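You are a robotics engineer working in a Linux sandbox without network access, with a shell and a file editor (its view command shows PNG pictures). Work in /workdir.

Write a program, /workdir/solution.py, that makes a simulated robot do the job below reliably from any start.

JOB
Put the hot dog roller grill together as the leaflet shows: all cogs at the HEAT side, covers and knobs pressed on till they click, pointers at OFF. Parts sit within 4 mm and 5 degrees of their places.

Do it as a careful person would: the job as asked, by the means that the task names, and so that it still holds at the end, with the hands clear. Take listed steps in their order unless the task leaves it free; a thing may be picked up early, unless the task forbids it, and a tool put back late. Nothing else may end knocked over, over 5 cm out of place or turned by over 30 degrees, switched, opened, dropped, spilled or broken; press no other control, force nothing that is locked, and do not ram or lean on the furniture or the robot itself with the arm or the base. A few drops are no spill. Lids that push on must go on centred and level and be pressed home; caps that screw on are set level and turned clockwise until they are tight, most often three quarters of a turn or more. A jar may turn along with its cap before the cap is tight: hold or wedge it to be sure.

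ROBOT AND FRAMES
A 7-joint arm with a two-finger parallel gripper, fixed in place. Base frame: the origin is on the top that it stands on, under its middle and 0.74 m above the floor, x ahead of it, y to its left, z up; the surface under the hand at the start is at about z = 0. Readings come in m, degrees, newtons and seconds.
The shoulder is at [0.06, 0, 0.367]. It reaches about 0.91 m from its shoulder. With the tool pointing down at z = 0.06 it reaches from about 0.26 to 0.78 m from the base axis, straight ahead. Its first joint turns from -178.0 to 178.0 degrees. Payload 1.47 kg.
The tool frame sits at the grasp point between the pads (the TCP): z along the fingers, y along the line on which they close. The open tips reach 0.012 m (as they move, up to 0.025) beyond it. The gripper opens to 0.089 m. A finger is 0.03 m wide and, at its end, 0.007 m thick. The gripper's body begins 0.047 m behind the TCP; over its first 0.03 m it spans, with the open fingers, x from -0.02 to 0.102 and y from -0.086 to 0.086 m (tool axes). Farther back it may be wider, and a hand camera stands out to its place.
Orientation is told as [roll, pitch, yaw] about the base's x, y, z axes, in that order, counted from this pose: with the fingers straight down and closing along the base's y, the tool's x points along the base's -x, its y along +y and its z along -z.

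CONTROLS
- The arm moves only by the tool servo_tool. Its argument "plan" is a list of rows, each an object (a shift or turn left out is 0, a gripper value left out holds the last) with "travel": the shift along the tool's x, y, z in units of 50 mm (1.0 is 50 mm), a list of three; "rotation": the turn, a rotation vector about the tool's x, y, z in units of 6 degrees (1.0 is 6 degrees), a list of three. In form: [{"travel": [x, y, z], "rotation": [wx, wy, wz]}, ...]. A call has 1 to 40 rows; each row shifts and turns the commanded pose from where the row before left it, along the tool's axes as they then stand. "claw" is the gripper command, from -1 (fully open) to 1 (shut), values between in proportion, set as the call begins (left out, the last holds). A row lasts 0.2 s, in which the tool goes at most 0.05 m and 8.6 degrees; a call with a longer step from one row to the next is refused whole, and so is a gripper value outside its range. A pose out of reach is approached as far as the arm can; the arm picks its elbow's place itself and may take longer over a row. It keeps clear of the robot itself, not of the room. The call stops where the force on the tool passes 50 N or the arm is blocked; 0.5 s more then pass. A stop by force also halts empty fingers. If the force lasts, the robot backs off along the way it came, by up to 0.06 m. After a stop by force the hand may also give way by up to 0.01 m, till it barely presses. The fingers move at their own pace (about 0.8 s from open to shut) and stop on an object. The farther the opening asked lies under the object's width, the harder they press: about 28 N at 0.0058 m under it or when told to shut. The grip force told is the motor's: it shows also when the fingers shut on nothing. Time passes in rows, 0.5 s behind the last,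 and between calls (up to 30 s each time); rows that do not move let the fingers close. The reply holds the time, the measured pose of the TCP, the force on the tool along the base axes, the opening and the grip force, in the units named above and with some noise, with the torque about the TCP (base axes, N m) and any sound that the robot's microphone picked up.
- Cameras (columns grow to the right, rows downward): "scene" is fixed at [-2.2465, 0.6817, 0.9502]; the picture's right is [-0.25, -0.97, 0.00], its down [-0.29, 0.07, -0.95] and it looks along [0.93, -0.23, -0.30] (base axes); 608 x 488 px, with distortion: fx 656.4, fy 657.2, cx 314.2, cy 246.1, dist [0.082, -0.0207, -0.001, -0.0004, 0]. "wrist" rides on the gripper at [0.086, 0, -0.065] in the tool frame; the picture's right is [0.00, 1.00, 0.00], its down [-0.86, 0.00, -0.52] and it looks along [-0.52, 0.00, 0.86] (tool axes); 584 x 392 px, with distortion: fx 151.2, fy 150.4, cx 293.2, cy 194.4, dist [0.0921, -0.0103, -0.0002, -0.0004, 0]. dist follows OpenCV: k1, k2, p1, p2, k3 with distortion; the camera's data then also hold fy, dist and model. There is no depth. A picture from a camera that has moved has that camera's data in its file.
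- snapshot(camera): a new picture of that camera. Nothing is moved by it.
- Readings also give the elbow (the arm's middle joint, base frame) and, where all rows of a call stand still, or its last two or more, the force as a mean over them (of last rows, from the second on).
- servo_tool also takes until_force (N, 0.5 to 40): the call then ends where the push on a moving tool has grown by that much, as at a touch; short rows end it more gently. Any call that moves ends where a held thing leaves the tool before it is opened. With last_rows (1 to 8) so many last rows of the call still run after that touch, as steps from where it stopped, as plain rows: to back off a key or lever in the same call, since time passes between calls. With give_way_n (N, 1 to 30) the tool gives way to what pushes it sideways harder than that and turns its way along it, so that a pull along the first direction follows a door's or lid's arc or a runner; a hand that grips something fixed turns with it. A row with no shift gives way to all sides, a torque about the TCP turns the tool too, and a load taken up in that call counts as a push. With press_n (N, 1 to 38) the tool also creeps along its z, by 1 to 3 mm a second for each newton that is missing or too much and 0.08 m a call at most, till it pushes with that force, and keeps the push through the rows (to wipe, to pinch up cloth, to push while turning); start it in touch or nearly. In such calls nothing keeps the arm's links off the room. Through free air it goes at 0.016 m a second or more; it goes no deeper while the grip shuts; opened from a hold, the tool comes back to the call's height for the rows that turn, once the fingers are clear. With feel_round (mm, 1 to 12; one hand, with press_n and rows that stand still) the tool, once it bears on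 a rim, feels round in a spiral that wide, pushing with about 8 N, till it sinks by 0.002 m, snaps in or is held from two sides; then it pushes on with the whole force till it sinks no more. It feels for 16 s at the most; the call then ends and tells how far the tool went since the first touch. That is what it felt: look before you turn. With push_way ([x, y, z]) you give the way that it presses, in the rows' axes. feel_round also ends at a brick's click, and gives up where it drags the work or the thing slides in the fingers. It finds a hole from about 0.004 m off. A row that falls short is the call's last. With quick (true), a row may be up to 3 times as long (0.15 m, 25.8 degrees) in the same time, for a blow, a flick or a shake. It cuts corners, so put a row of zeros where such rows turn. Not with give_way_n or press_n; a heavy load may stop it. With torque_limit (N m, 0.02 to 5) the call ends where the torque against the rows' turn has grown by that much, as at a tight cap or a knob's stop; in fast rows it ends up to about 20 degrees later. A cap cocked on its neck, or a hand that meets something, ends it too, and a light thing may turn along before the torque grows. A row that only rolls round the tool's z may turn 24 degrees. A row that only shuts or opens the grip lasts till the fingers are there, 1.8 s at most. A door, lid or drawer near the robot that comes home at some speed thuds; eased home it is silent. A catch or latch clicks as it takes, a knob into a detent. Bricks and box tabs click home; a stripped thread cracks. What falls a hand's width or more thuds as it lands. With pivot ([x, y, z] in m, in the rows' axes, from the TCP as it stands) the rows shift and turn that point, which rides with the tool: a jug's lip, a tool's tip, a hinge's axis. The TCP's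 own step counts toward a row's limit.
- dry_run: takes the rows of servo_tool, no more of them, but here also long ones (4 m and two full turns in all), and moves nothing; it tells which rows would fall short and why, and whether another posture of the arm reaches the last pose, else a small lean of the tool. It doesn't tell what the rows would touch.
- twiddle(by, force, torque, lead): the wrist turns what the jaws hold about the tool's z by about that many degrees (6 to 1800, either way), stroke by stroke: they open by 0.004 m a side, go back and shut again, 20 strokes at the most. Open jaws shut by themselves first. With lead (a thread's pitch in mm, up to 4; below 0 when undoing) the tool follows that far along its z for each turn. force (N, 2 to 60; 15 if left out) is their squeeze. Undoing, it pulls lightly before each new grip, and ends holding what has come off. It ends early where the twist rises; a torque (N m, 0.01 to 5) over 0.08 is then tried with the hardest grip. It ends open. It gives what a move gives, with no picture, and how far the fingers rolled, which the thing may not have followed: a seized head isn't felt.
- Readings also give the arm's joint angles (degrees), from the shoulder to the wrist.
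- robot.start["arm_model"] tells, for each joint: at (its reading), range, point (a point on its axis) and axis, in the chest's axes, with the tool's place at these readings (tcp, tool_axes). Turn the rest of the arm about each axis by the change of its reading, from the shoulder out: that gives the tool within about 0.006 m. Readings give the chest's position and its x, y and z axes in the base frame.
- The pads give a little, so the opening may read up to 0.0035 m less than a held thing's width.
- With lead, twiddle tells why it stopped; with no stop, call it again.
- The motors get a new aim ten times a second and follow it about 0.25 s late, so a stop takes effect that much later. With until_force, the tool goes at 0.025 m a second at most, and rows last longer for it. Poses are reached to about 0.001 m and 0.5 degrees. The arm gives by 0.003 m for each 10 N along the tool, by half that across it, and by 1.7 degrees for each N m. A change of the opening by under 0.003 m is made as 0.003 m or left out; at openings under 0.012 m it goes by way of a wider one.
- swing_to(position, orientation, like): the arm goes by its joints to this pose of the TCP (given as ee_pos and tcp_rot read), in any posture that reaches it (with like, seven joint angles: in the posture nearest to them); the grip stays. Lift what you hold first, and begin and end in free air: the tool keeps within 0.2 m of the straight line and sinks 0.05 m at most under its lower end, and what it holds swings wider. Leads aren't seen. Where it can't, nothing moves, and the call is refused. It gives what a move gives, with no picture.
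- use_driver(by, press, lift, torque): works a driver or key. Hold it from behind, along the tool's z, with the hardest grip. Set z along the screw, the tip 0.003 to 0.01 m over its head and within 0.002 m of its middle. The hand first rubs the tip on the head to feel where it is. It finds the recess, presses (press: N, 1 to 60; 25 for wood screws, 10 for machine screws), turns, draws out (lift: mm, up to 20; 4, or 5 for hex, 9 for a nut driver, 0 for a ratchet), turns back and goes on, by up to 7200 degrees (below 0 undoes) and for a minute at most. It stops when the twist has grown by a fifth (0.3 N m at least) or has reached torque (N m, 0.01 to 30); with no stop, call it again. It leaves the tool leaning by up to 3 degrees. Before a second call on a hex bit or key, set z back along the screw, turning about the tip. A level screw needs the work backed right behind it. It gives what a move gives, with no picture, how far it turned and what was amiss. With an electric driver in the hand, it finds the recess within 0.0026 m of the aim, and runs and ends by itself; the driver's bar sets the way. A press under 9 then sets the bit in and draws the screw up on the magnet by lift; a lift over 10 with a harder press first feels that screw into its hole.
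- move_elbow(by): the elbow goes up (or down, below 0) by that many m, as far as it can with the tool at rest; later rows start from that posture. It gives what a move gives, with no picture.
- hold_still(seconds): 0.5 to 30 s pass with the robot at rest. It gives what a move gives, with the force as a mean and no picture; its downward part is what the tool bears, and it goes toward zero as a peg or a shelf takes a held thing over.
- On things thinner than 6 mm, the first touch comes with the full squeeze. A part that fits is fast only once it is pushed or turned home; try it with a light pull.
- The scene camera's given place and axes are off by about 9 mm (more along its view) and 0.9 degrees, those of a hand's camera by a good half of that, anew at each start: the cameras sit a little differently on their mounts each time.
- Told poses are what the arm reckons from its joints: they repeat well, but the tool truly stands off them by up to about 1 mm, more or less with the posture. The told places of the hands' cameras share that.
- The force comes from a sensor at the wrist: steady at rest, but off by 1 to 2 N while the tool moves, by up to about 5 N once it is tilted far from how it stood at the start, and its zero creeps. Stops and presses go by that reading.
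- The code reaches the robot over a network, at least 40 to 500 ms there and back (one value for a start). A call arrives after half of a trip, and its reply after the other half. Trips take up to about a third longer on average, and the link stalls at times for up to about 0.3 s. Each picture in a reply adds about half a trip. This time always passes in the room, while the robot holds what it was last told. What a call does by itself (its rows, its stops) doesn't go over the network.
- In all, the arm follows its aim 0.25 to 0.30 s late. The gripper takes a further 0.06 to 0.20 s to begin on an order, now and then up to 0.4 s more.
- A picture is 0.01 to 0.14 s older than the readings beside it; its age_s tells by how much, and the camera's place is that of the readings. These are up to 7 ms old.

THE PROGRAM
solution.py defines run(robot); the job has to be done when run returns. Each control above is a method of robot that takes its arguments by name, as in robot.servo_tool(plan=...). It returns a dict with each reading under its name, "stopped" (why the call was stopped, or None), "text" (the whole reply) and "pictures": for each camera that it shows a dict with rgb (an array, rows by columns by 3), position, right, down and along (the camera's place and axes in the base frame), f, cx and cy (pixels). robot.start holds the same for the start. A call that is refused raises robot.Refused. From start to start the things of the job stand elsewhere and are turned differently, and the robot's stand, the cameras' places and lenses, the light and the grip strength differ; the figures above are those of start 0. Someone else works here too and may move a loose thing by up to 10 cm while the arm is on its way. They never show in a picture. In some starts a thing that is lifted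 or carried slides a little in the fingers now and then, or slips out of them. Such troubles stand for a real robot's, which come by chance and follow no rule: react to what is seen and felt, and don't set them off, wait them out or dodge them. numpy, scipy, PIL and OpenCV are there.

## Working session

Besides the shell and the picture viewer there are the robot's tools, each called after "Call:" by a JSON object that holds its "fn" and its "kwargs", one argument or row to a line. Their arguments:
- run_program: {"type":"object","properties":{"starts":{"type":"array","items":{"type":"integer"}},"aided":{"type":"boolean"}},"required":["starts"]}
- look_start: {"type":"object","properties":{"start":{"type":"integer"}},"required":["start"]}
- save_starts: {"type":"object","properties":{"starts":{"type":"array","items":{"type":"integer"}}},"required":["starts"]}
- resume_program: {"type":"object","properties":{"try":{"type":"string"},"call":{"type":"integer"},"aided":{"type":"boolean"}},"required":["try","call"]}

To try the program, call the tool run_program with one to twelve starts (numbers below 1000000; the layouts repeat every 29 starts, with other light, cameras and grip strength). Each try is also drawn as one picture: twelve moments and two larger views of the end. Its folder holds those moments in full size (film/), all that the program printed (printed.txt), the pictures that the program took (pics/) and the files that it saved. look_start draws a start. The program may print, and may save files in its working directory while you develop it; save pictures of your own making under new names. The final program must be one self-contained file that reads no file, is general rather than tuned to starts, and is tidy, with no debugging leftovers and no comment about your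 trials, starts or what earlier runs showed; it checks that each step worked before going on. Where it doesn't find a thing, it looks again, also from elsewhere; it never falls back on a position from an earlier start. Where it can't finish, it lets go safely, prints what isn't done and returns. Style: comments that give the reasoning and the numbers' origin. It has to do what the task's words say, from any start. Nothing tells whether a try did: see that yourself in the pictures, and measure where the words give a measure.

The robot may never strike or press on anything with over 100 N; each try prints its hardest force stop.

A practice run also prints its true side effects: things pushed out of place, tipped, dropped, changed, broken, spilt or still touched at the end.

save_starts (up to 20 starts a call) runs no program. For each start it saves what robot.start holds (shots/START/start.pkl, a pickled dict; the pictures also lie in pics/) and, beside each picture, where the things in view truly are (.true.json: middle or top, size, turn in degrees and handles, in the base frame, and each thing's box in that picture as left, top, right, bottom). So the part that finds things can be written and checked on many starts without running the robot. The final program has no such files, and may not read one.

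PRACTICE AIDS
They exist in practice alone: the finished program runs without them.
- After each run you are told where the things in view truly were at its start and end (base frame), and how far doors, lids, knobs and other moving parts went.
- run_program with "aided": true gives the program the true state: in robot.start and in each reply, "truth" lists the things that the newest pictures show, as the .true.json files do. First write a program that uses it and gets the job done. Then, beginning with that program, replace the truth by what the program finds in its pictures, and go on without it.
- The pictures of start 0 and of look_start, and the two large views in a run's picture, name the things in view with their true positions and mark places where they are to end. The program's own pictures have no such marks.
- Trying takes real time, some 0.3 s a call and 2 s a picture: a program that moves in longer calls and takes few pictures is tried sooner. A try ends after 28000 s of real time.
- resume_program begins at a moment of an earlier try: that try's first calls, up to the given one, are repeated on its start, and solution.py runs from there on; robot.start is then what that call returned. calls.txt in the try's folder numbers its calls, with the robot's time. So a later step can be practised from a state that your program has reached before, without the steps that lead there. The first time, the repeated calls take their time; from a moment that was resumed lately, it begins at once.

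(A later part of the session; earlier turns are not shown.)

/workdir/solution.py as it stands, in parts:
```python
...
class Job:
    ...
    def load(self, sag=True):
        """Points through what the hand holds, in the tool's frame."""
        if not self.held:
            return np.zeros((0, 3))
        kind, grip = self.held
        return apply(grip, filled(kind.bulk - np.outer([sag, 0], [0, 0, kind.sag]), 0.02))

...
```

Call:
{"fn": "run_program", "kwargs": {
  "starts": [341,343,346,349,352,355,358,361,364,366,368,371],
  "aided": false
}}

```text
start 341: the program ran to its end; ended at 873 s after 413 calls; force stops 0; side effects: none; picture: runs/060_start341/film.png
truly, at the start (base frame, m): roller grill middle [0.312, -0.165, 0.055], turned -88.0 degrees; drip pan middle [0.067, -0.426, 0.009], turned -162.0 degrees; roller middle [0.374, 0.313, 0.014], turned -12.0 degrees; roller middle [0.322, 0.154, 0.024], turned 180.0 degrees; roller middle [0.322, 0.108, 0.024], turned 0.0 degrees; roller middle [0.322, 0.061, 0.024], turned 0.0 degrees; roller middle [0.322, 0.013, 0.024], turned 180.0 degrees; bearing cover middle [0.346, -0.457, 0.008], turned -13.0 degrees; control knob middle [0.261, -0.59, 0.01], turned -34.0 degrees; bearing cover middle [0.543, -0.52, 0.008], turned -12.0 degrees; control knob middle [0.233, -0.523, 0.01], turned 38.0 degrees; grill leaflet middle [0.567, -0.175, 0.133], turned -90.0 degrees; drying cradle middle [0.322, 0.107, 0.012], turned -90.0 degrees
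truly, at the end (base frame, m): roller grill middle [0.312, -0.165, 0.055], turned -88.0 degrees; drip pan middle [0.342, -0.166, 0.059], turned -178.0 degrees; roller middle [0.414, -0.163, 0.086], turned -88.0 degrees; roller middle [0.378, -0.165, 0.086], turned -88.0 degrees; roller middle [0.342, -0.165, 0.086], turned -88.0 degrees; roller middle [0.306, -0.166, 0.086], turned -88.0 degrees; roller middle [0.27, -0.168, 0.086], turned -88.0 degrees; bearing cover middle [0.338, -0.045, 0.108], turned 91.0 degrees; control knob middle [0.201, -0.083, 0.06], turned -89.0 degrees; bearing cover middle [0.345, -0.284, 0.108], turned 91.0 degrees; control knob middle [0.206, -0.253, 0.06], turned -89.0 degrees; grill leaflet middle [0.567, -0.175, 0.133], turned -90.0 degrees; drying cradle middle [0.322, 0.105, 0.012], turned -90.0 degrees
Trouble with the roller: it is not where it was seen.

start 343: the program ran to its end; ended at 1248 s after 661 calls; force stops 0; side effects: none; picture: runs/060_start343/film.png
truly, at the start (base frame, m): roller grill middle [0.393, 0.031, 0.055], turned -136.0 degrees; drip pan middle [0.533, -0.218, 0.009], turned -34.0 degrees; roller middle [0.112, 0.308, 0.024], turned 55.0 degrees; roller middle [0.151, 0.28, 0.024], turned -125.0 degrees; roller middle [0.189, 0.253, 0.024], turned 55.0 degrees; roller middle [0.227, 0.226, 0.024], turned 55.0 degrees; roller middle [0.266, 0.198, 0.024], turned -125.0 degrees; bearing cover middle [0.662, -0.153, 0.008], turned 49.0 degrees; control knob middle [0.592, -0.353, 0.01], turned -132.0 degrees; bearing cover middle [0.82, -0.048, 0.008], turned -131.0 degrees; control knob middle [0.68, -0.312, 0.01], turned -177.0 degrees; grill leaflet middle [0.6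, 0.206, 0.133], turned -47.0 degrees
truly, at the end (base frame, m): roller grill middle [0.394, 0.031, 0.055], turned -136.0 degrees; drip pan middle [0.415, 0.011, 0.059], turned 44.0 degrees; roller middle [0.364, 0.062, 0.086], turned -136.0 degrees; roller middle [0.389, 0.035, 0.086], turned -136.0 degrees; roller middle [0.44, -0.016, 0.086], turned -136.0 degrees; roller middle [0.414, 0.01, 0.086], turned -136.0 degrees; roller middle [0.465, -0.042, 0.086], turned -136.0 degrees; bearing cover middle [0.5, 0.093, 0.108], turned 44.0 degrees; control knob middle [0.379, 0.168, 0.06], turned -135.0 degrees; bearing cover middle [0.329, -0.074, 0.108], turned -136.0 degrees; control knob middle [0.257, 0.049, 0.06], turned -136.0 degrees; grill leaflet middle [0.6, 0.206, 0.133], turned -47.0 degrees; drying cradle middle [0.185, 0.255, 0.012], turned -36.0 degrees
Trouble with the roller: it is not to be seen.
Trouble with the bearing cover: it slipped out of the fingers.
Trouble with the bearing cover: it slipped out of the fingers.
Trouble with the bearing cover: it slipped out of the fingers.

start 346: the program ran to its end; ended at 720 s after 401 calls; force stops 0; side effects: none; picture: runs/060_start346/film.png
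truly, at the start (base frame, m): roller grill middle [0.277, -0.2, 0.055], turned -92.0 degrees; drip pan middle [0.227, -0.454, 0.009], turned -94.0 degrees; roller middle [0.327, 0.197, 0.024], turned -26.0 degrees; roller middle [0.306, 0.154, 0.024], turned 154.0 degrees; roller middle [0.285, 0.113, 0.024], turned -26.0 degrees; roller middle [0.265, 0.07, 0.024], turned -26.0 degrees; roller middle [0.244, 0.027, 0.024], turned 154.0 degrees; bearing cover middle [0.355, -0.491, 0.008], turned -2.0 degrees; control knob middle [0.056, -0.5, 0.01], turned -150.0 degrees; bearing cover middle [0.412, -0.465, 0.008], turned 0.0 degrees; control knob middle [0.317, -0.656, 0.01], turned -115.0 degrees; grill leaflet middle [0.544, -0.176, 0.133], turned -89.0 degrees
truly, at the end (base frame, m): roller grill middle [0.277, -0.2, 0.055], turned -92.0 degrees; drip pan middle [0.306, -0.202, 0.059], turned -92.0 degrees; roller middle [0.379, -0.205, 0.086], turned -92.0 degrees; roller middle [0.343, -0.203, 0.086], turned -92.0 degrees; roller middle [0.307, -0.202, 0.086], turned -92.0 degrees; roller middle [0.271, -0.201, 0.086], turned -92.0 degrees; roller middle [0.235, -0.2, 0.086], turned -92.0 degrees; bearing cover middle [0.311, -0.081, 0.108], turned 88.0 degrees; control knob middle [0.172, -0.112, 0.06], turned -91.0 degrees; bearing cover middle [0.303, -0.321, 0.108], turned 88.0 degrees; control knob middle [0.166, -0.282, 0.06], turned -92.0 degrees; grill leaflet middle [0.544, -0.176, 0.133], turned -89.0 degrees
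Trouble with the roller: it is not where it was seen.

start 349: the program ran to its end; ended at 771 s after 458 calls; force stops 0; side effects: none; picture: runs/060_start349/film.png
truly, at the start (base frame, m): roller grill middle [0.27, -0.219, 0.055], turned -86.0 degrees; drip pan middle [0.166, -0.487, 0.009], turned -120.0 degrees; roller middle [0.292, 0.185, 0.024], turned -14.0 degrees; roller middle [0.281, 0.138, 0.024], turned 166.0 degrees; roller middle [0.27, 0.093, 0.024], turned -14.0 degrees; roller middle [0.259, 0.048, 0.024], turned -14.0 degrees; roller middle [0.248, 0.001, 0.024], turned 166.0 degrees; bearing cover middle [0.361, -0.506, 0.008], turned -3.0 degrees; control knob middle [0.202, -0.69, 0.01], turned 106.0 degrees; bearing cover middle [0.433, -0.532, 0.008], turned -6.0 degrees; control knob middle [0.387, -0.692, 0.01], turned -138.0 degrees
truly, at the end (base frame, m): roller grill middle [0.27, -0.22, 0.055], turned -86.0 degrees; drip pan middle [0.3, -0.219, 0.059], turned -86.0 degrees; roller middle [0.229, -0.223, 0.086], turned -86.0 degrees; roller middle [0.372, -0.213, 0.086], turned -86.0 degrees; roller middle [0.336, -0.215, 0.086], turned -86.0 degrees; roller middle [0.3, -0.218, 0.086], turned -86.0 degrees; roller middle [0.264, -0.221, 0.086], turned -86.0 degrees; bearing cover middle [0.292, -0.098, 0.108], turned 94.0 degrees; control knob middle [0.157, -0.141, 0.06], turned -87.0 degrees; bearing cover middle [0.308, -0.337, 0.108], turned 94.0 degrees; control knob middle [0.168, -0.311, 0.06], turned -85.0 degrees; grill leaflet middle [0.537, -0.183, 0.133], turned -91.0 degrees
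Trouble with the roller: it is not to be seen.
Trouble with the control knob: it is not where it was seen.

start 352: the program ran to its end; ended at 743 s after 395 calls; force stops 0; side effects: none; picture: runs/060_start352/film.png
truly, at the start (base frame, m): roller grill middle [0.284, 0.113, 0.055], turned -95.0 degrees; drip pan middle [0.215, -0.16, 0.009], turned 27.0 degrees; roller middle [0.327, 0.523, 0.024], turned -23.0 degrees; roller middle [0.308, 0.479, 0.024], turned 157.0 degrees; roller middle [0.29, 0.437, 0.024], turned -23.0 degrees; roller middle [0.272, 0.393, 0.024], turned -23.0 degrees; roller middle [0.254, 0.349, 0.024], turned 157.0 degrees; bearing cover middle [0.381, -0.2, 0.008], turned 1.0 degrees; control knob middle [0.217, -0.333, 0.01], turned -112.0 degrees; bearing cover middle [0.529, -0.216, 0.008], turned -156.0 degrees; control knob middle [0.341, -0.388, 0.01], turned -117.0 degrees; grill leaflet middle [0.568, 0.13, 0.133], turned -97.0 degrees
truly, at the end (base frame, m): roller grill middle [0.284, 0.113, 0.055], turned -95.0 degrees; drip pan middle [0.314, 0.111, 0.059], turned 85.0 degrees; roller middle [0.242, 0.115, 0.086], turned -95.0 degrees; roller middle [0.278, 0.112, 0.086], turned -95.0 degrees; roller middle [0.314, 0.109, 0.086], turned -95.0 degrees; roller middle [0.35, 0.106, 0.086], turned -95.0 degrees; roller middle [0.385, 0.102, 0.086], turned -95.0 degrees; bearing cover middle [0.303, -0.01, 0.108], turned 85.0 degrees; control knob middle [0.184, 0.207, 0.06], turned -95.0 degrees; bearing cover middle [0.325, 0.229, 0.108], turned -95.0 degrees; control knob middle [0.169, 0.038, 0.06], turned -96.0 degrees; grill leaflet middle [0.568, 0.13, 0.133], turned -97.0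 degrees; drying cradle middle [0.291, 0.439, 0.012], turned -113.0 degrees

start 355: the program ran to its end; ended at 806 s after 434 calls; force stops 0; side effects: none; picture: runs/060_start355/film.png
truly, at the start (base frame, m): roller grill middle [0.295, -0.256, 0.055], turned -90.0 degrees; drip pan middle [0.129, -0.566, 0.009], turned -93.0 degrees; roller middle [0.212, 0.147, 0.024], turned 29.0 degrees; roller middle [0.236, 0.105, 0.024], turned -151.0 degrees; roller middle [0.258, 0.065, 0.024], turned 29.0 degrees; roller middle [0.281, 0.024, 0.024], turned 29.0 degrees; roller middle [0.305, -0.018, 0.024], turned -151.0 degrees; bearing cover middle [0.33, -0.571, 0.008], turned 3.0 degrees; control knob middle [0.27, -0.61, 0.01], turned 3.0 degrees; bearing cover middle [0.554, -0.615, 0.008], turned -40.0 degrees; control knob middle [0.259, -0.677, 0.01], turned 9.0 degrees; grill leaflet middle [0.588, -0.236, 0.133], turned -91.0 degrees
truly, at the end (base frame, m): roller grill middle [0.295, -0.256, 0.055], turned -90.0 degrees; drip pan middle [0.324, -0.257, 0.059], turned -90.0 degrees; roller middle [0.397, -0.257, 0.086], turned -90.0 degrees; roller middle [0.253, -0.257, 0.086], turned -90.0 degrees; roller middle [0.289, -0.256, 0.086], turned -90.0 degrees; roller middle [0.325, -0.256, 0.086], turned -90.0 degrees; roller middle [0.361, -0.257, 0.086], turned -90.0 degrees; bearing cover middle [0.325, -0.136, 0.108], turned 89.0 degrees; control knob middle [0.187, -0.17, 0.06], turned -91.0 degrees; bearing cover middle [0.324, -0.375, 0.108], turned 90.0 degrees; control knob middle [0.186, -0.34, 0.06], turned -90.0 degrees; grill leaflet middle [0.588, -0.236, 0.133], turned -91.0 degrees
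Trouble with the control knob: it is not where it was seen.
Trouble with the control knob: it slipped out of the fingers.

start 358: the program ran to its end; ended at 878 s after 460 calls; force stops 0; side effects: none; picture: runs/060_start358/film.png
truly, at the start (base frame, m): roller grill middle [0.42, 0.023, 0.055], turned -41.0 degrees; drip pan middle [0.436, -0.306, 0.009], turned 137.0 degrees; roller middle [0.166, 0.321, 0.024], turned 34.0 degrees; roller middle [0.193, 0.28, 0.024], turned -146.0 degrees; roller middle [0.218, 0.242, 0.024], turned 34.0 degrees; roller middle [0.244, 0.203, 0.024], turned 34.0 degrees; roller middle [0.271, 0.163, 0.024], turned -146.0 degrees; bearing cover middle [0.688, -0.139, 0.008], turned 52.0 degrees; control knob middle [0.626, -0.254, 0.01], turned 140.0 degrees; bearing cover middle [0.841, -0.1, 0.008], turned -173.0 degrees; control knob middle [0.676, -0.311, 0.01], turned -118.0 degrees; grill leaflet middle [0.578, 0.242, 0.133], turned -42.0 degrees; drying cradle middle [0.219, 0.242, 0.012], turned -56.0 degrees
truly, at the end (base frame, m): roller grill middle [0.42, 0.023, 0.055], turned -41.0 degrees; drip pan middle [0.441, 0.045, 0.059], turned 138.0 degrees; roller middle [0.441, 0.046, 0.086], turned -41.0 degrees; roller middle [0.417, 0.018, 0.086], turned -41.0 degrees; roller middle [0.464, 0.072, 0.086], turned -41.0 degrees; roller middle [0.489, 0.099, 0.086], turned -41.0 degrees; roller middle [0.394, -0.009, 0.086], turned -42.0 degrees; bearing cover middle [0.35, 0.125, 0.108], turned 138.0 degrees; control knob middle [0.413, -0.114, 0.06], turned -41.0 degrees; bearing cover middle [0.53, -0.034, 0.108], turned 139.0 degrees; grill leaflet middle [0.578, 0.242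, 0.133], turned -42.0 degrees
Trouble with the drip pan: it slipped out of the fingers.
Trouble with the bearing cover: it is not where it was seen.
Trouble with the control knob: it slipped out of the fingers.

start 361: the program ran to its end; ended at 806 s after 411 calls; force stops 0; side effects: none; picture: runs/060_start361/film.png
truly, at the start (base frame, m): roller grill middle [0.317, 0.138, 0.055], turned -94.0 degrees; drip pan middle [0.202, -0.17, 0.009], turned -104.0 degrees; roller middle [0.194, 0.519, 0.024], turned 7.0 degrees; roller middle [0.199, 0.471, 0.024], turned -173.0 degrees; roller middle [0.205, 0.426, 0.024], turned 7.0 degrees; roller middle [0.21, 0.379, 0.024], turned 7.0 degrees; roller middle [0.216, 0.331, 0.024], turned -173.0 degrees; bearing cover middle [0.421, -0.196, 0.008], turned 14.0 degrees; control knob middle [0.208, -0.329, 0.01], turned -147.0 degrees; bearing cover middle [0.536, -0.189, 0.008], turned -167.0 degrees; control knob middle [0.277, -0.323, 0.01], turned 119.0 degrees; drying cradle middle [0.205, 0.425, 0.012], turned -83.0 degrees
truly, at the end (base frame, m): roller grill middle [0.317, 0.138, 0.055], turned -94.0 degrees; drip pan middle [0.347, 0.136, 0.059], turned 86.0 degrees; roller middle [0.42, 0.132, 0.086], turned -94.0 degrees; roller middle [0.384, 0.133, 0.086], turned -94.0 degrees; roller middle [0.347, 0.136, 0.086], turned -94.0 degrees; roller middle [0.311, 0.138, 0.086], turned -94.0 degrees; roller middle [0.276, 0.142, 0.086], turned -94.0 degrees; bearing cover middle [0.355, 0.256, 0.108], turned 86.0 degrees; control knob middle [0.204, 0.06, 0.06], turned -94.0 degrees; bearing cover middle [0.34, 0.017, 0.108], turned -94.0 degrees; control knob middle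 [0.215, 0.23, 0.06], turned -94.0 degrees; grill leaflet middle [0.582, 0.159, 0.133], turned -89.0 degrees; drying cradle middle [0.207, 0.419, 0.012], turned -84.0 degrees
Trouble with the control knob: it is not to be seen.

start 364: the program ran to its end; ended at 802 s after 449 calls; force stops 0; side effects: none; picture: runs/060_start364/film.png
truly, at the start (base frame, m): roller grill middle [0.28, 0.256, 0.055], turned -94.0 degrees; drip pan middle [0.22, 0.01, 0.009], turned -90.0 degrees; roller middle [0.268, 0.68, 0.024], turned -23.0 degrees; roller middle [0.25, 0.636, 0.024], turned 157.0 degrees; roller middle [0.232, 0.594, 0.024], turned -23.0 degrees; roller middle [0.214, 0.55, 0.024], turned -23.0 degrees; roller middle [0.195, 0.506, 0.024], turned 157.0 degrees; bearing cover middle [0.355, -0.058, 0.008], turned -8.0 degrees; control knob middle [0.146, -0.235, 0.01], turned -86.0 degrees; bearing cover middle [0.412, -0.015, 0.008], turned 0.0 degrees; control knob middle [0.275, -0.155, 0.01], turned -102.0 degrees; grill leaflet middle [0.542, 0.27, 0.133], turned -90.0 degrees
truly, at the end (base frame, m): roller grill middle [0.28, 0.256, 0.055], turned -94.0 degrees; drip pan middle [0.311, 0.255, 0.059], turned 86.0 degrees; roller middle [0.238, 0.259, 0.086], turned -94.0 degrees; roller middle [0.274, 0.256, 0.086], turned -94.0 degrees; roller middle [0.309, 0.254, 0.086], turned -94.0 degrees; roller middle [0.346, 0.252, 0.086], turned -94.0 degrees; roller middle [0.382, 0.249, 0.086], turned -94.0 degrees; bearing cover middle [0.302, 0.135, 0.108], turned 86.0 degrees; control knob middle [0.166, 0.178, 0.06], turned -93.0 degrees; bearing cover middle [0.317, 0.374, 0.108], turned 86.0 degrees; control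 knob middle [0.177, 0.348, 0.06], turned -93.0 degrees; grill leaflet middle [0.542, 0.27, 0.133], turned -90.0 degrees; drying cradle middle [0.233, 0.598, 0.012], turned -113.0 degrees
Trouble with the roller: it slipped out of the fingers.
Trouble with the bearing cover: it is not where it was seen.
Trouble with the bearing cover: it slipped out of the fingers.

start 366: the program ran to its end; ended at 708 s after 403 calls; force stops 0; side effects: none; picture: runs/060_start366/film.png
truly, at the start (base frame, m): roller grill middle [0.304, 0.214, 0.055], turned -93.0 degrees; drip pan middle [0.237, -0.081, 0.009], turned -107.0 degrees; roller middle [0.263, 0.627, 0.024], turned -19.0 degrees; roller middle [0.248, 0.581, 0.024], turned 161.0 degrees; roller middle [0.233, 0.538, 0.024], turned -19.0 degrees; roller middle [0.218, 0.493, 0.024], turned -19.0 degrees; roller middle [0.202, 0.448, 0.024], turned 161.0 degrees; bearing cover middle [0.393, -0.06, 0.008], turned -6.0 degrees; bearing cover middle [0.489, -0.101, 0.008], turned -4.0 degrees; control knob middle [0.25, -0.252, 0.01], turned -103.0 degrees; drying cradle middle [0.233, 0.537, 0.012], turned -109.0 degrees
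truly, at the end (base frame, m): roller grill middle [0.304, 0.214, 0.055], turned -93.0 degrees; drip pan middle [0.335, 0.213, 0.059], turned 87.0 degrees; roller middle [0.37, 0.21, 0.086], turned -93.0 degrees; roller middle [0.334, 0.212, 0.086], turned -93.0 degrees; roller middle [0.298, 0.214, 0.086], turned -93.0 degrees; roller middle [0.262, 0.216, 0.086], turned -93.0 degrees; roller middle [0.406, 0.209, 0.086], turned -93.0 degrees; bearing cover middle [0.328, 0.093, 0.108], turned 87.0 degrees; control knob middle [0.192, 0.135, 0.06], turned -92.0 degrees; bearing cover middle [0.34, 0.332, 0.108], turned 87.0 degrees; control knob middle [0.201, 0.304, 0.06], turned -93.0 degrees; grill leaflet middle [0.58, 0.265, 0.133], turned -90.0 degrees; drying cradle middle [0.232, 0.536, 0.012], turned -109.0 degrees
Trouble with the control knob: it is not where it was seen.

start 368: the program ran to its end; ended at 759 s after 436 calls; force stops 0; side effects: none; picture: runs/060_start368/film.png
truly, at the start (base frame, m): roller grill middle [0.354, 0.02, 0.055], turned -38.0 degrees; drip pan middle [0.544, -0.162, 0.009], turned -52.0 degrees; roller middle [0.086, 0.374, 0.024], turned 48.0 degrees; roller middle [0.122, 0.342, 0.024], turned -132.0 degrees; roller middle [0.156, 0.311, 0.024], turned 48.0 degrees; roller middle [0.19, 0.279, 0.024], turned 48.0 degrees; roller middle [0.226, 0.247, 0.024], turned -132.0 degrees; bearing cover middle [0.646, -0.083, 0.008], turned 45.0 degrees; control knob middle [0.66, -0.387, 0.01], turned -170.0 degrees; bearing cover middle [0.752, -0.074, 0.008], turned 37.0 degrees; control knob middle [0.698, -0.282, 0.01], turned -83.0 degrees; grill leaflet middle [0.563, 0.252, 0.133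], turned -45.0 degrees; drying cradle middle [0.156, 0.31, 0.012], turned -42.0 degrees
truly, at the end (base frame, m): roller grill middle [0.354, 0.02, 0.055], turned -38.0 degrees; drip pan middle [0.373, 0.043, 0.059], turned 52.0 degrees; roller middle [0.351, 0.015, 0.086], turned -38.0 degrees; roller middle [0.329, -0.015, 0.086], turned -38.0 degrees; roller middle [0.373, 0.043, 0.086], turned -38.0 degrees; roller middle [0.396, 0.071, 0.086], turned -38.0 degrees; roller middle [0.419, 0.099, 0.086], turned -38.0 degrees; bearing cover middle [0.279, 0.118, 0.108], turned 141.0 degrees; control knob middle [0.354, -0.118, 0.06], turned -38.0 degrees; bearing cover middle [0.467, -0.031, 0.108], turned -39.0 degrees; control knob middle [0.221, -0.012, 0.06], turned -38.0 degrees; grill leaflet middle [0.563, 0.252, 0.133], turned -45.0 degrees

start 371: the program ran to its end; ended at 906 s after 464 calls; force stops 0; side effects: none; picture: runs/060_start371/film.png
truly, at the start (base frame, m): roller grill middle [0.421, 0.047, 0.055], turned -50.0 degrees; drip pan middle [0.509, -0.217, 0.009], turned -50.0 degrees; roller middle [0.176, 0.366, 0.024], turned 32.0 degrees; roller middle [0.201, 0.325, 0.024], turned -148.0 degrees; roller middle [0.226, 0.286, 0.024], turned 32.0 degrees; roller middle [0.25, 0.246, 0.024], turned 32.0 degrees; roller middle [0.276, 0.205, 0.024], turned -148.0 degrees; bearing cover middle [0.687, -0.137, 0.008], turned 46.0 degrees; control knob middle [0.586, -0.357, 0.01], turned -93.0 degrees; bearing cover middle [0.841, -0.097, 0.008], turned 120.0 degrees; control knob middle [0.669, -0.243, 0.01], turned 87.0 degrees; grill leaflet middle [0.599, 0.239, 0.133], turned -44.0 degrees; drying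 cradle middle [0.226, 0.285, 0.012], turned -58.0 degrees
truly, at the end (base frame, m): roller grill middle [0.421, 0.047, 0.055], turned -50.0 degrees; drip pan middle [0.444, 0.067, 0.059], turned -50.0 degrees; roller middle [0.499, 0.112, 0.086], turned -50.0 degrees; roller middle [0.417, 0.042, 0.086], turned -50.0 degrees; roller middle [0.444, 0.066, 0.086], turned -50.0 degrees; roller middle [0.472, 0.089, 0.086], turned -50.0 degrees; roller middle [0.389, 0.019, 0.086], turned -50.0 degrees; bearing cover middle [0.367, 0.158, 0.108], turned 130.0 degrees; control knob middle [0.283, 0.043, 0.06], turned -50.0 degrees; bearing cover middle [0.521, -0.026, 0.108], turned 130.0 degrees; control knob middle [0.393, -0.088, 0.06], turned -50.0 degrees; grill leaflet middle [0.599, 0.239, 0.133], turned -44.0 degrees
Trouble with the drip pan: it slipped out of the fingers.
Trouble with the bearing cover: it slipped out of the fingers.
Trouble with the control knob: it is not where it was seen.
```

```bash
cd /workdir; cmp solution.py v/final_060.py && echo same; ls runs/060_start358; ls runs/060_start358/pics | tail -20; tail -20 runs/060_start358/calls.txt; cat runs/060_start358/printed.txt | tail -30; ls runs/060_start358/film
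```

```text
same
calls.txt
film
film.png
pics
printed.txt
solution.py
446_wrist.json
446_wrist.png
449_wrist.json
449_wrist.png
455_wrist.json
455_wrist.png
462_wrist.json
462_wrist.png
470_wrist.json
470_wrist.png
477_wrist.json
477_wrist.png
480_wrist.json
480_wrist.png
485_wrist.json
485_wrist.png
496_wrist.json
496_wrist.png
506_wrist.json
506_wrist.png
438 841.0 s swing_to
439 842.2 s swing_to
440 844.1 s servo_tool
441 845.9 s swing_to
442 847.7 s swing_to
443 849.5 s swing_to
444 851.3 s swing_to
445 853.6 s servo_tool
446 853.8 s snapshot
447 855.4 s servo_tool
448 861.4 s servo_tool
449 864.2 s servo_tool
450 866.9 s servo_tool
451 868.7 s servo_tool
452 870.8 s servo_tool
453 872.9 s servo_tool
454 874.2 s servo_tool
455 874.4 s snapshot
456 877.0 s swing_to
457 878.4 s servo_tool
Trouble with the drip pan: it slipped out of the fingers.
Trouble with the bearing cover: it is not where it was seen.
Trouble with the control knob: it slipped out of the fingers.
00_0s.png
01_29s.png
02_85s.png
03_110s.png
04_167s.png
05_208s.png
06_295s.png
07_368s.png
08_458s.png
09_568s.png
10_781s.png
11_878s.png
```

View /workdir/runs/060_start358/film.png

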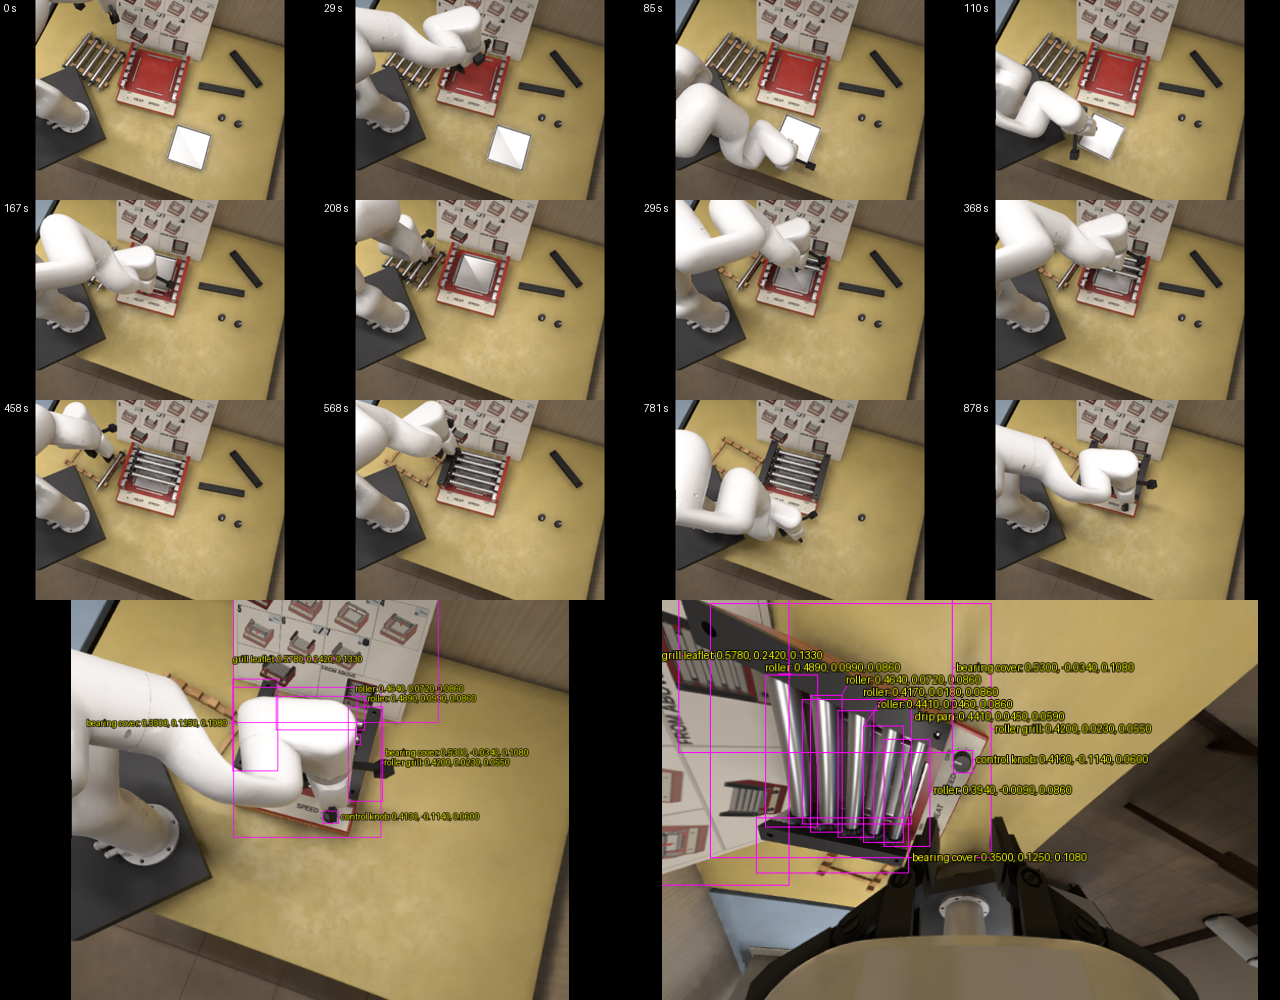

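View /workdir/runs/060_start358/pics/506_wrist.png

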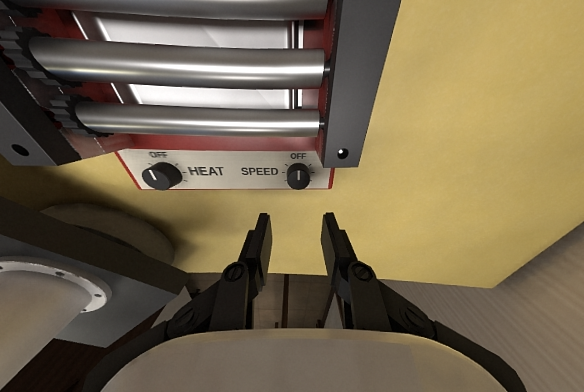

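View /workdir/runs/060_start358/pics/496_wrist.png

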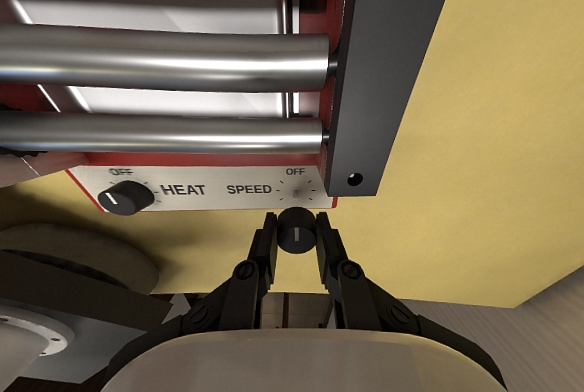

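```bash
cd /workdir; cat v/probe.py; cp v/probe.py solution.py; cat chk.py
```

```text
def run(robot):
    s = robot.start
    print(s['ee_pos'], s['tcp_rot'], s['joint angles'], s['elbow'], s['force'])
"""End states as told by run_program: grill | pan | 5 rollers | cover knob cover knob (x y z yaw in mm, deg)."""
import sys, numpy as np
for line in sys.stdin:
    if not line.strip(): continue
    name, rest = line.split(':')
    it = [np.array(s.split(), float) for s in rest.split(';')]
    g = it[0]; a = np.radians(g[3]); R = np.array([[np.cos(a), np.sin(a)], [-np.sin(a), np.cos(a)]])
    goals = {'pan': [(0, 30, 59)], 'roller': [(0, y, 86) for y in (102, 66, 30, -6, -42)],
             'cover': [(s * 120, 30, 108) for s in (-1, 1)], 'knob': [(s * 85, -108, 60) for s in (-1, 1)]}
    sym = {'pan': 90, 'roller': 360, 'cover': 180, 'knob': 360}
    wd = wa = wz = 0; used = set()
    for k, p in zip(['pan'] + ['roller'] * 5 + ['cover', 'knob'] * 2, it[1:]):
        q = np.r_[R @ (p[:2] - g[:2]), p[2]]
        t = min(goals[k], key=lambda t: np.linalg.norm(q - t)); used.add((k, t))
        wd = max(wd, np.linalg.norm(q - t)); wz = max(wz, abs(q[2] - t[2]))
        wa = max(wa, abs((p[3] - g[3] + sym[k] / 2) % sym[k] - sym[k] / 2))
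    print(name, 'places', len(used), 'worst mm %.1f' % wd, 'worst dz', wz, 'worst deg', wa, 'OK' if len(used) == 10 and wd < 4 and wa < 5 and wz < 1 else 'BAD')
```

Call:
{"fn": "resume_program", "kwargs": {
  "try": "060_start358",
  "call": 455
}}

```text
start 358: the program ran to its end; ended at 875 s after 0 calls; force stops 0; side effects: none; picture: runs/061_start358/film.png
truly, at the start (base frame, m): roller grill middle [0.42, 0.023, 0.055], turned -41.0 degrees; drip pan middle [0.436, -0.306, 0.009], turned 137.0 degrees; roller middle [0.166, 0.321, 0.024], turned 34.0 degrees; roller middle [0.193, 0.28, 0.024], turned -146.0 degrees; roller middle [0.218, 0.242, 0.024], turned 34.0 degrees; roller middle [0.244, 0.203, 0.024], turned 34.0 degrees; roller middle [0.271, 0.163, 0.024], turned -146.0 degrees; bearing cover middle [0.688, -0.139, 0.008], turned 52.0 degrees; control knob middle [0.626, -0.254, 0.01], turned 140.0 degrees; bearing cover middle [0.841, -0.1, 0.008], turned -173.0 degrees; control knob middle [0.676, -0.311, 0.01], turned -118.0 degrees; grill leaflet middle [0.578, 0.242, 0.133], turned -42.0 degrees; drying cradle middle [0.219, 0.242, 0.012], turned -56.0 degrees
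truly, at the end (base frame, m): roller grill middle [0.42, 0.023, 0.055], turned -41.0 degrees; drip pan middle [0.441, 0.046, 0.059], turned 138.0 degrees; roller middle [0.441, 0.045, 0.086], turned -41.0 degrees; roller middle [0.417, 0.018, 0.086], turned -41.0 degrees; roller middle [0.465, 0.073, 0.086], turned -41.0 degrees; roller middle [0.489, 0.099, 0.086], turned -41.0 degrees; roller middle [0.393, -0.009, 0.086], turned -42.0 degrees; bearing cover middle [0.35, 0.125, 0.108], turned 139.0 degrees; control knob middle [0.413, -0.114, 0.06], turned -41.0 degrees; bearing cover middle [0.53, -0.033, 0.108], turned 139.0 degrees; control knob middle [0.291, 0.006, 0.067], turned -48.0 degrees; grill leaflet middle [0.578, 0.242, 0.133], turned -42.0 degrees; drying cradle middle [0.217, 0.245, 0.012], turned -57.0 degrees
[0.4091, -0.1123, 0.1753] [0.0, 0.1, -131.3] [-27.4, -3.5, 9.7, 149.4, 1.2, 34.1, -67.4] [0.0938, -0.008, 0.6628] [0.2, 0.1, 0.1]
```

```bash
cd /workdir; cp v/final_060.py solution.py; cmp solution.py v/final_060.py && echo same; ls runs/061_start358 runs/061_start358/pics runs/061_start358/film; cat runs/060_start358/pics/506_wrist.json; sed -n 385,460p runs/060_start358/calls.txt
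```

```text
same
runs/061_start358:
calls.txt
film
film.png
pics
printed.txt
solution.py

runs/061_start358/film:
00_0s.png
01_29s.png
02_85s.png
03_110s.png
04_166s.png
05_206s.png
06_291s.png
07_364s.png
08_453s.png
09_562s.png
10_771s.png
11_875s.png

runs/061_start358/pics:
504_wrist.json
504_wrist.png
{"position": [0.4653, -0.0494, 0.2397], "right": [0.7493, -0.6622, -0.003], "down": [-0.5671, -0.6443, 0.5132], "along": [-0.3418, -0.3828, -0.8583], "f": 151.2, "cx": 293.2, "cy": 194.4, "fy": 150.4, "dist": [0.0921, -0.0103, -0.0002, -0.0004, 0], "model": "radial", "age_s": 0.022}385 729.1 s snapshot
386 731.9 s swing_to
387 733.3 s servo_tool
388 733.5 s snapshot
389 736.3 s swing_to
390 737.7 s servo_tool
391 737.9 s snapshot
392 740.7 s swing_to
393 743.4 s swing_to
394 744.7 s servo_tool
395 744.9 s snapshot
396 765.7 s swing_to
397 768.8 s servo_tool
398 769.0 s snapshot
399 770.8 s servo_tool
400 772.5 s servo_tool
401 772.7 s snapshot
402 774.6 s servo_tool
403 776.9 s servo_tool
404 778.8 s servo_tool
405 780.9 s servo_tool
406 781.0 s snapshot
407 783.2 s servo_tool
408 784.4 s swing_to
409 785.4 s swing_to
410 787.1 s servo_tool
411 789.4 s servo_tool
412 790.8 s servo_tool
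413 791.0 s snapshot
414 792.5 s servo_tool
415 798.4 s servo_tool
416 800.1 s servo_tool
417 801.5 s servo_tool
418 803.6 s servo_tool
419 805.4 s servo_tool
420 806.8 s servo_tool
421 807.1 s snapshot
422 816.4 s swing_to
423 818.1 s swing_to
424 819.8 s swing_to
425 821.5 s swing_to
426 824.7 s servo_tool
427 824.9 s snapshot
428 826.8 s servo_tool
429 828.5 s servo_tool
430 828.7 s snapshot
431 830.6 s servo_tool
432 832.9 s servo_tool
433 834.3 s servo_tool
434 836.2 s servo_tool
435 836.4 s snapshot
436 838.5 s servo_tool
437 839.8 s swing_to
438 841.0 s swing_to
439 842.2 s swing_to
440 844.1 s servo_tool
441 845.9 s swing_to
442 847.7 s swing_to
443 849.5 s swing_to
444 851.3 s swing_to
445 853.6 s servo_tool
446 853.8 s snapshot
447 855.4 s servo_tool
448 861.4 s servo_tool
449 864.2 s servo_tool
450 866.9 s servo_tool
451 868.7 s servo_tool
452 870.8 s servo_tool
453 872.9 s servo_tool
454 874.2 s servo_tool
455 874.4 s snapshot
456 877.0 s swing_to
457 878.4 s servo_tool
```

View /workdir/runs/061_start358/film.png

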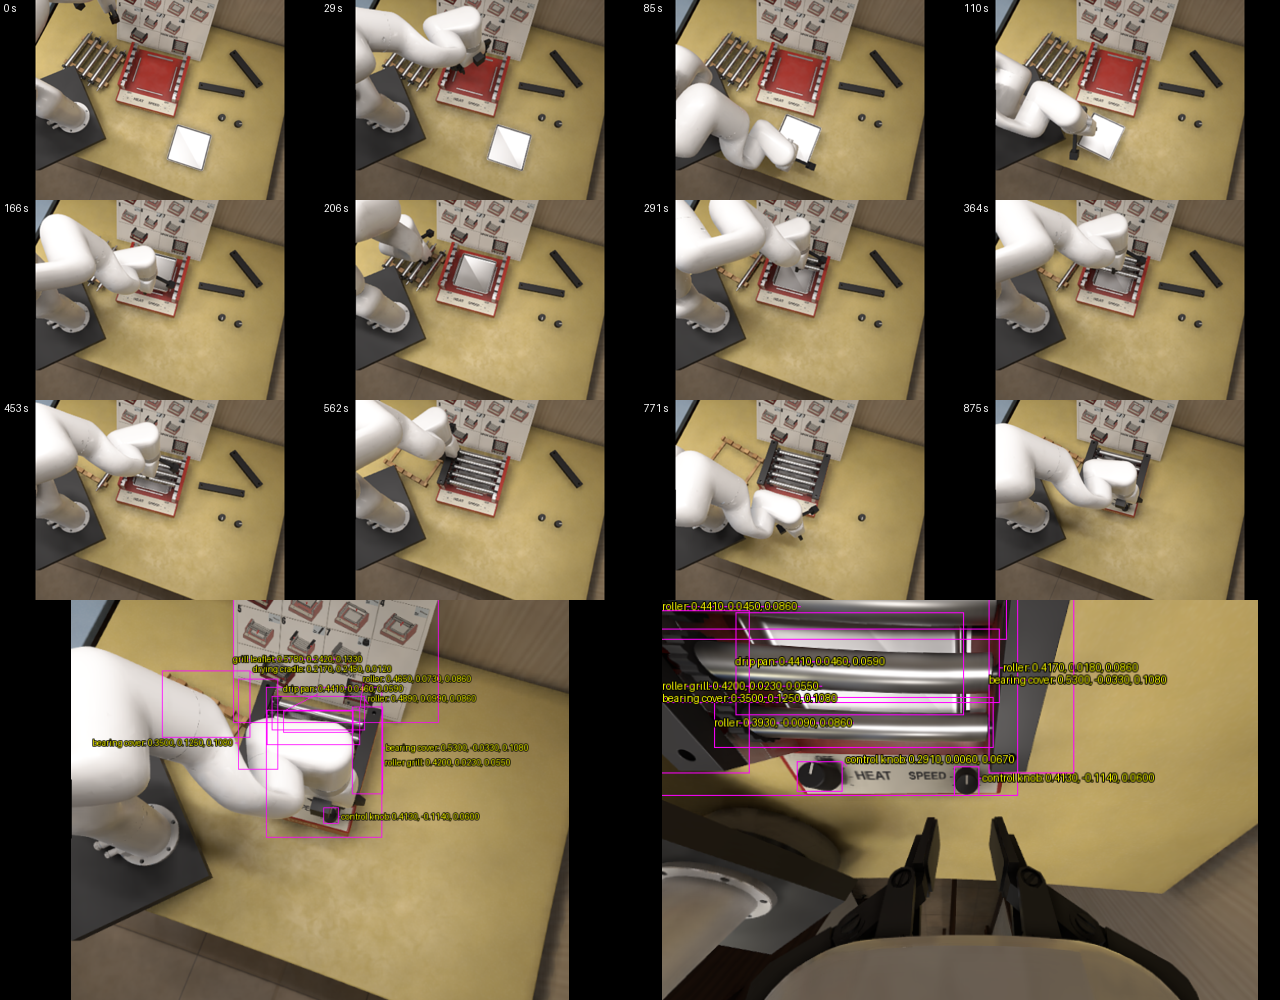

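```bash
cd /workdir; ls runs/060_start358/pics | grep png | tail -14; cat > /tmp/ov358.py <<'E'
import json, numpy as np, cv2
from PIL import Image
def proj(c,P):
    R=np.array([c['right'],c['down'],c['along']]); q=(P-np.array(c['position']))@R.T
    K=np.array([[c['f'],0,c['cx']],[0,c['fy'],c['cy']],[0,0,1]])
    return cv2.projectPoints(q,np.zeros(3),np.zeros(3),K,np.array(c['dist']))[0][:,0]
a=np.radians(-41.3); ex=np.array([np.cos(a),np.sin(a),0]); ey=np.array([-np.sin(a),np.cos(a),0])
g=np.array([.420,.023,0])
tiles=[]
for f in ['runs/060_start358/pics/470_wrist','runs/060_start358/pics/506_wrist','runs/061_start358/pics/504_wrist']:
    c=json.load(open(f+'.json')); im=np.array(Image.open(f+'.png').convert('RGB'))
    row=[]
    for s in (-1,1):
        m=g+s*.085*ex-.108*ey+[0,0,.070]
        t=np.linspace(0,2*np.pi,25)
        ring=m+.016*(np.cos(t)[:,None]*ex+np.sin(t)[:,None]*ey)
        u=proj(c,ring); p=proj(c,np.array([m,m+.016*ey]))
        x0,y0=(p[0]-32).astype(int); S=6
        cr=np.array(Image.fromarray(im).crop((x0,y0,x0+64,y0+64)).resize((64*S,64*S),Image.BICUBIC))
        for q in u: cv2.circle(cr,tuple(int(v) for v in (q-[x0,y0]+.5)*S),2,(0,255,0),-1)
        cv2.line(cr,*[tuple(int(v) for v in (q-[x0,y0]+.5)*S) for q in p],(255,0,0),1)
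        cv2.putText(cr,f[5:8]+' '+f[-9:-6]+(' HEAT' if s<0 else ' SPEED'),(4,16),0,.55,(0,255,255),2)
        row.append(cr)
    tiles.append(np.vstack(row))
Image.fromarray(np.hstack(tiles)).save('/tmp/ov358.png')
E
python3 /tmp/ov358.py; grep -n "KNOB" solution.py | head
```

```text
432_wrist.png
435_wrist.png
438_wrist.png
443_wrist.png
446_wrist.png
449_wrist.png
455_wrist.png
462_wrist.png
470_wrist.png
477_wrist.png
480_wrist.png
485_wrist.png
496_wrist.png
506_wrist.png
889:PAN, ROLLER, COVER, KNOB = Pan(), Roller(), Cover(), Knob()
904:    return kind.middle(pose)[2] < 0.026 and (kind is KNOB or abs(pose[2, 0]) < 0.02)
1371:        for kind in (COVER, ROLLER, PAN, KNOB):
1554:    middle, fallen = KNOB.middle(pose), np.degrees(np.arccos(max(pose[2, 2], -1)))
1562:        tool = raised(tool, max(apply(pose, KNOB.body)[:, 2].min() + 0.0025 - lowest, 0))
1565:        cost = stand(room, tool, KNOB.opening, pose) + left / 10 + 10 * (left > 42)
1570:    for spot in free_spots(room, KNOB, pose):
1573:        end = shifted(end, spot[:3, 3] - KNOB.middle(end))
1575:        end = raised(end, -min(apply(end, KNOB.body)[:, 2].min(), tips[:, 2].min() - 0.002))
1577:        if (last < 0 or r > 0.48) and stand(room, end @ grasp, KNOB.opening, pose) < 9:
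```

View /tmp/ov358.png

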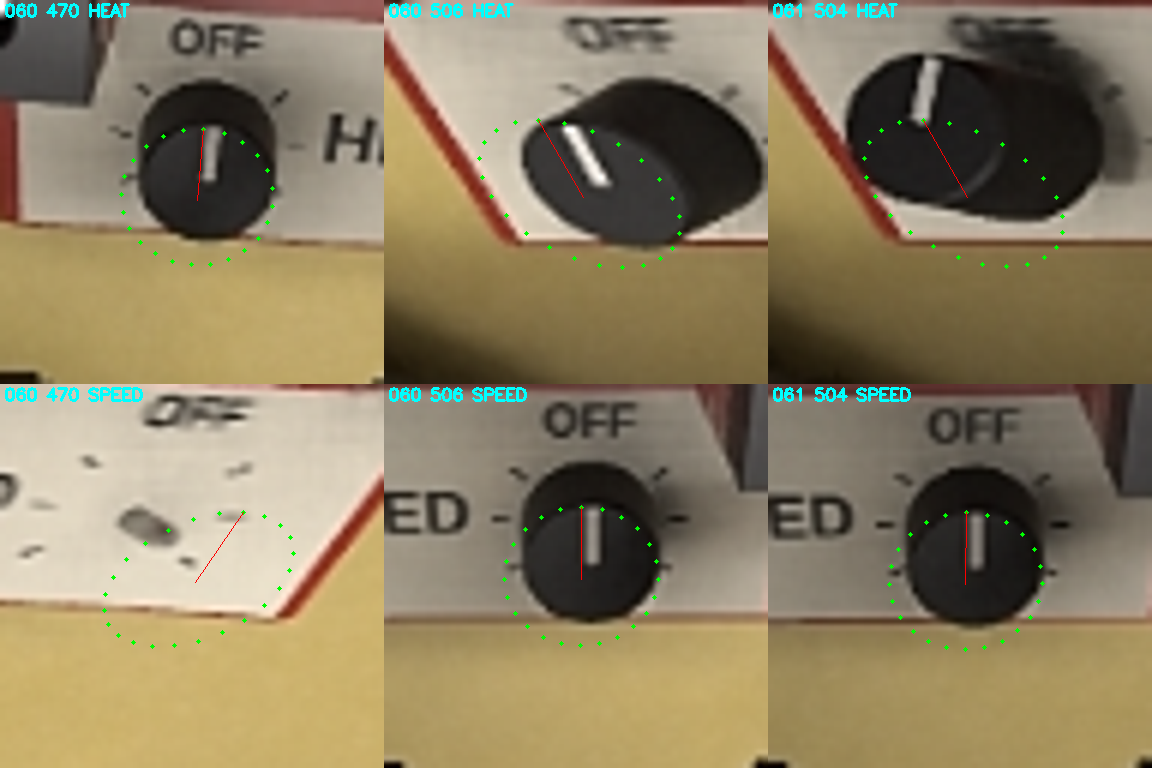

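```bash
cd /workdir; cmp solution.py v/final_060.py && echo same; ls runs | sed 's/.*start//' | sort -n | uniq | tr '\n' ' '
```

```text
same
1 2 4 9 12 23 30 33 35 36 39 41 44 50 53 54 57 62 64 65 66 70 76 87 88 92 93 119 125 127 129 130 132 133 135 136 138 142 143 146 149 150 151 153 158 162 164 167 171 172 178 186 203 205 206 210 212 213 214 217 218 219 221 224 226 227 228 230 231 233 237 238 240 244 246 247 248 249 250 251 252 253 254 255 256 257 258 259 260 261 262 263 264 265 266 267 268 269 270 271 272 273 274 275 276 277 278 279 280 281 282 283 284 285 286 287 288 289 290 291 297 298 299 300 301 302 303 304 311 312 313 314 341 343 346 349 352 355 358 361 364 366 368 371 
```

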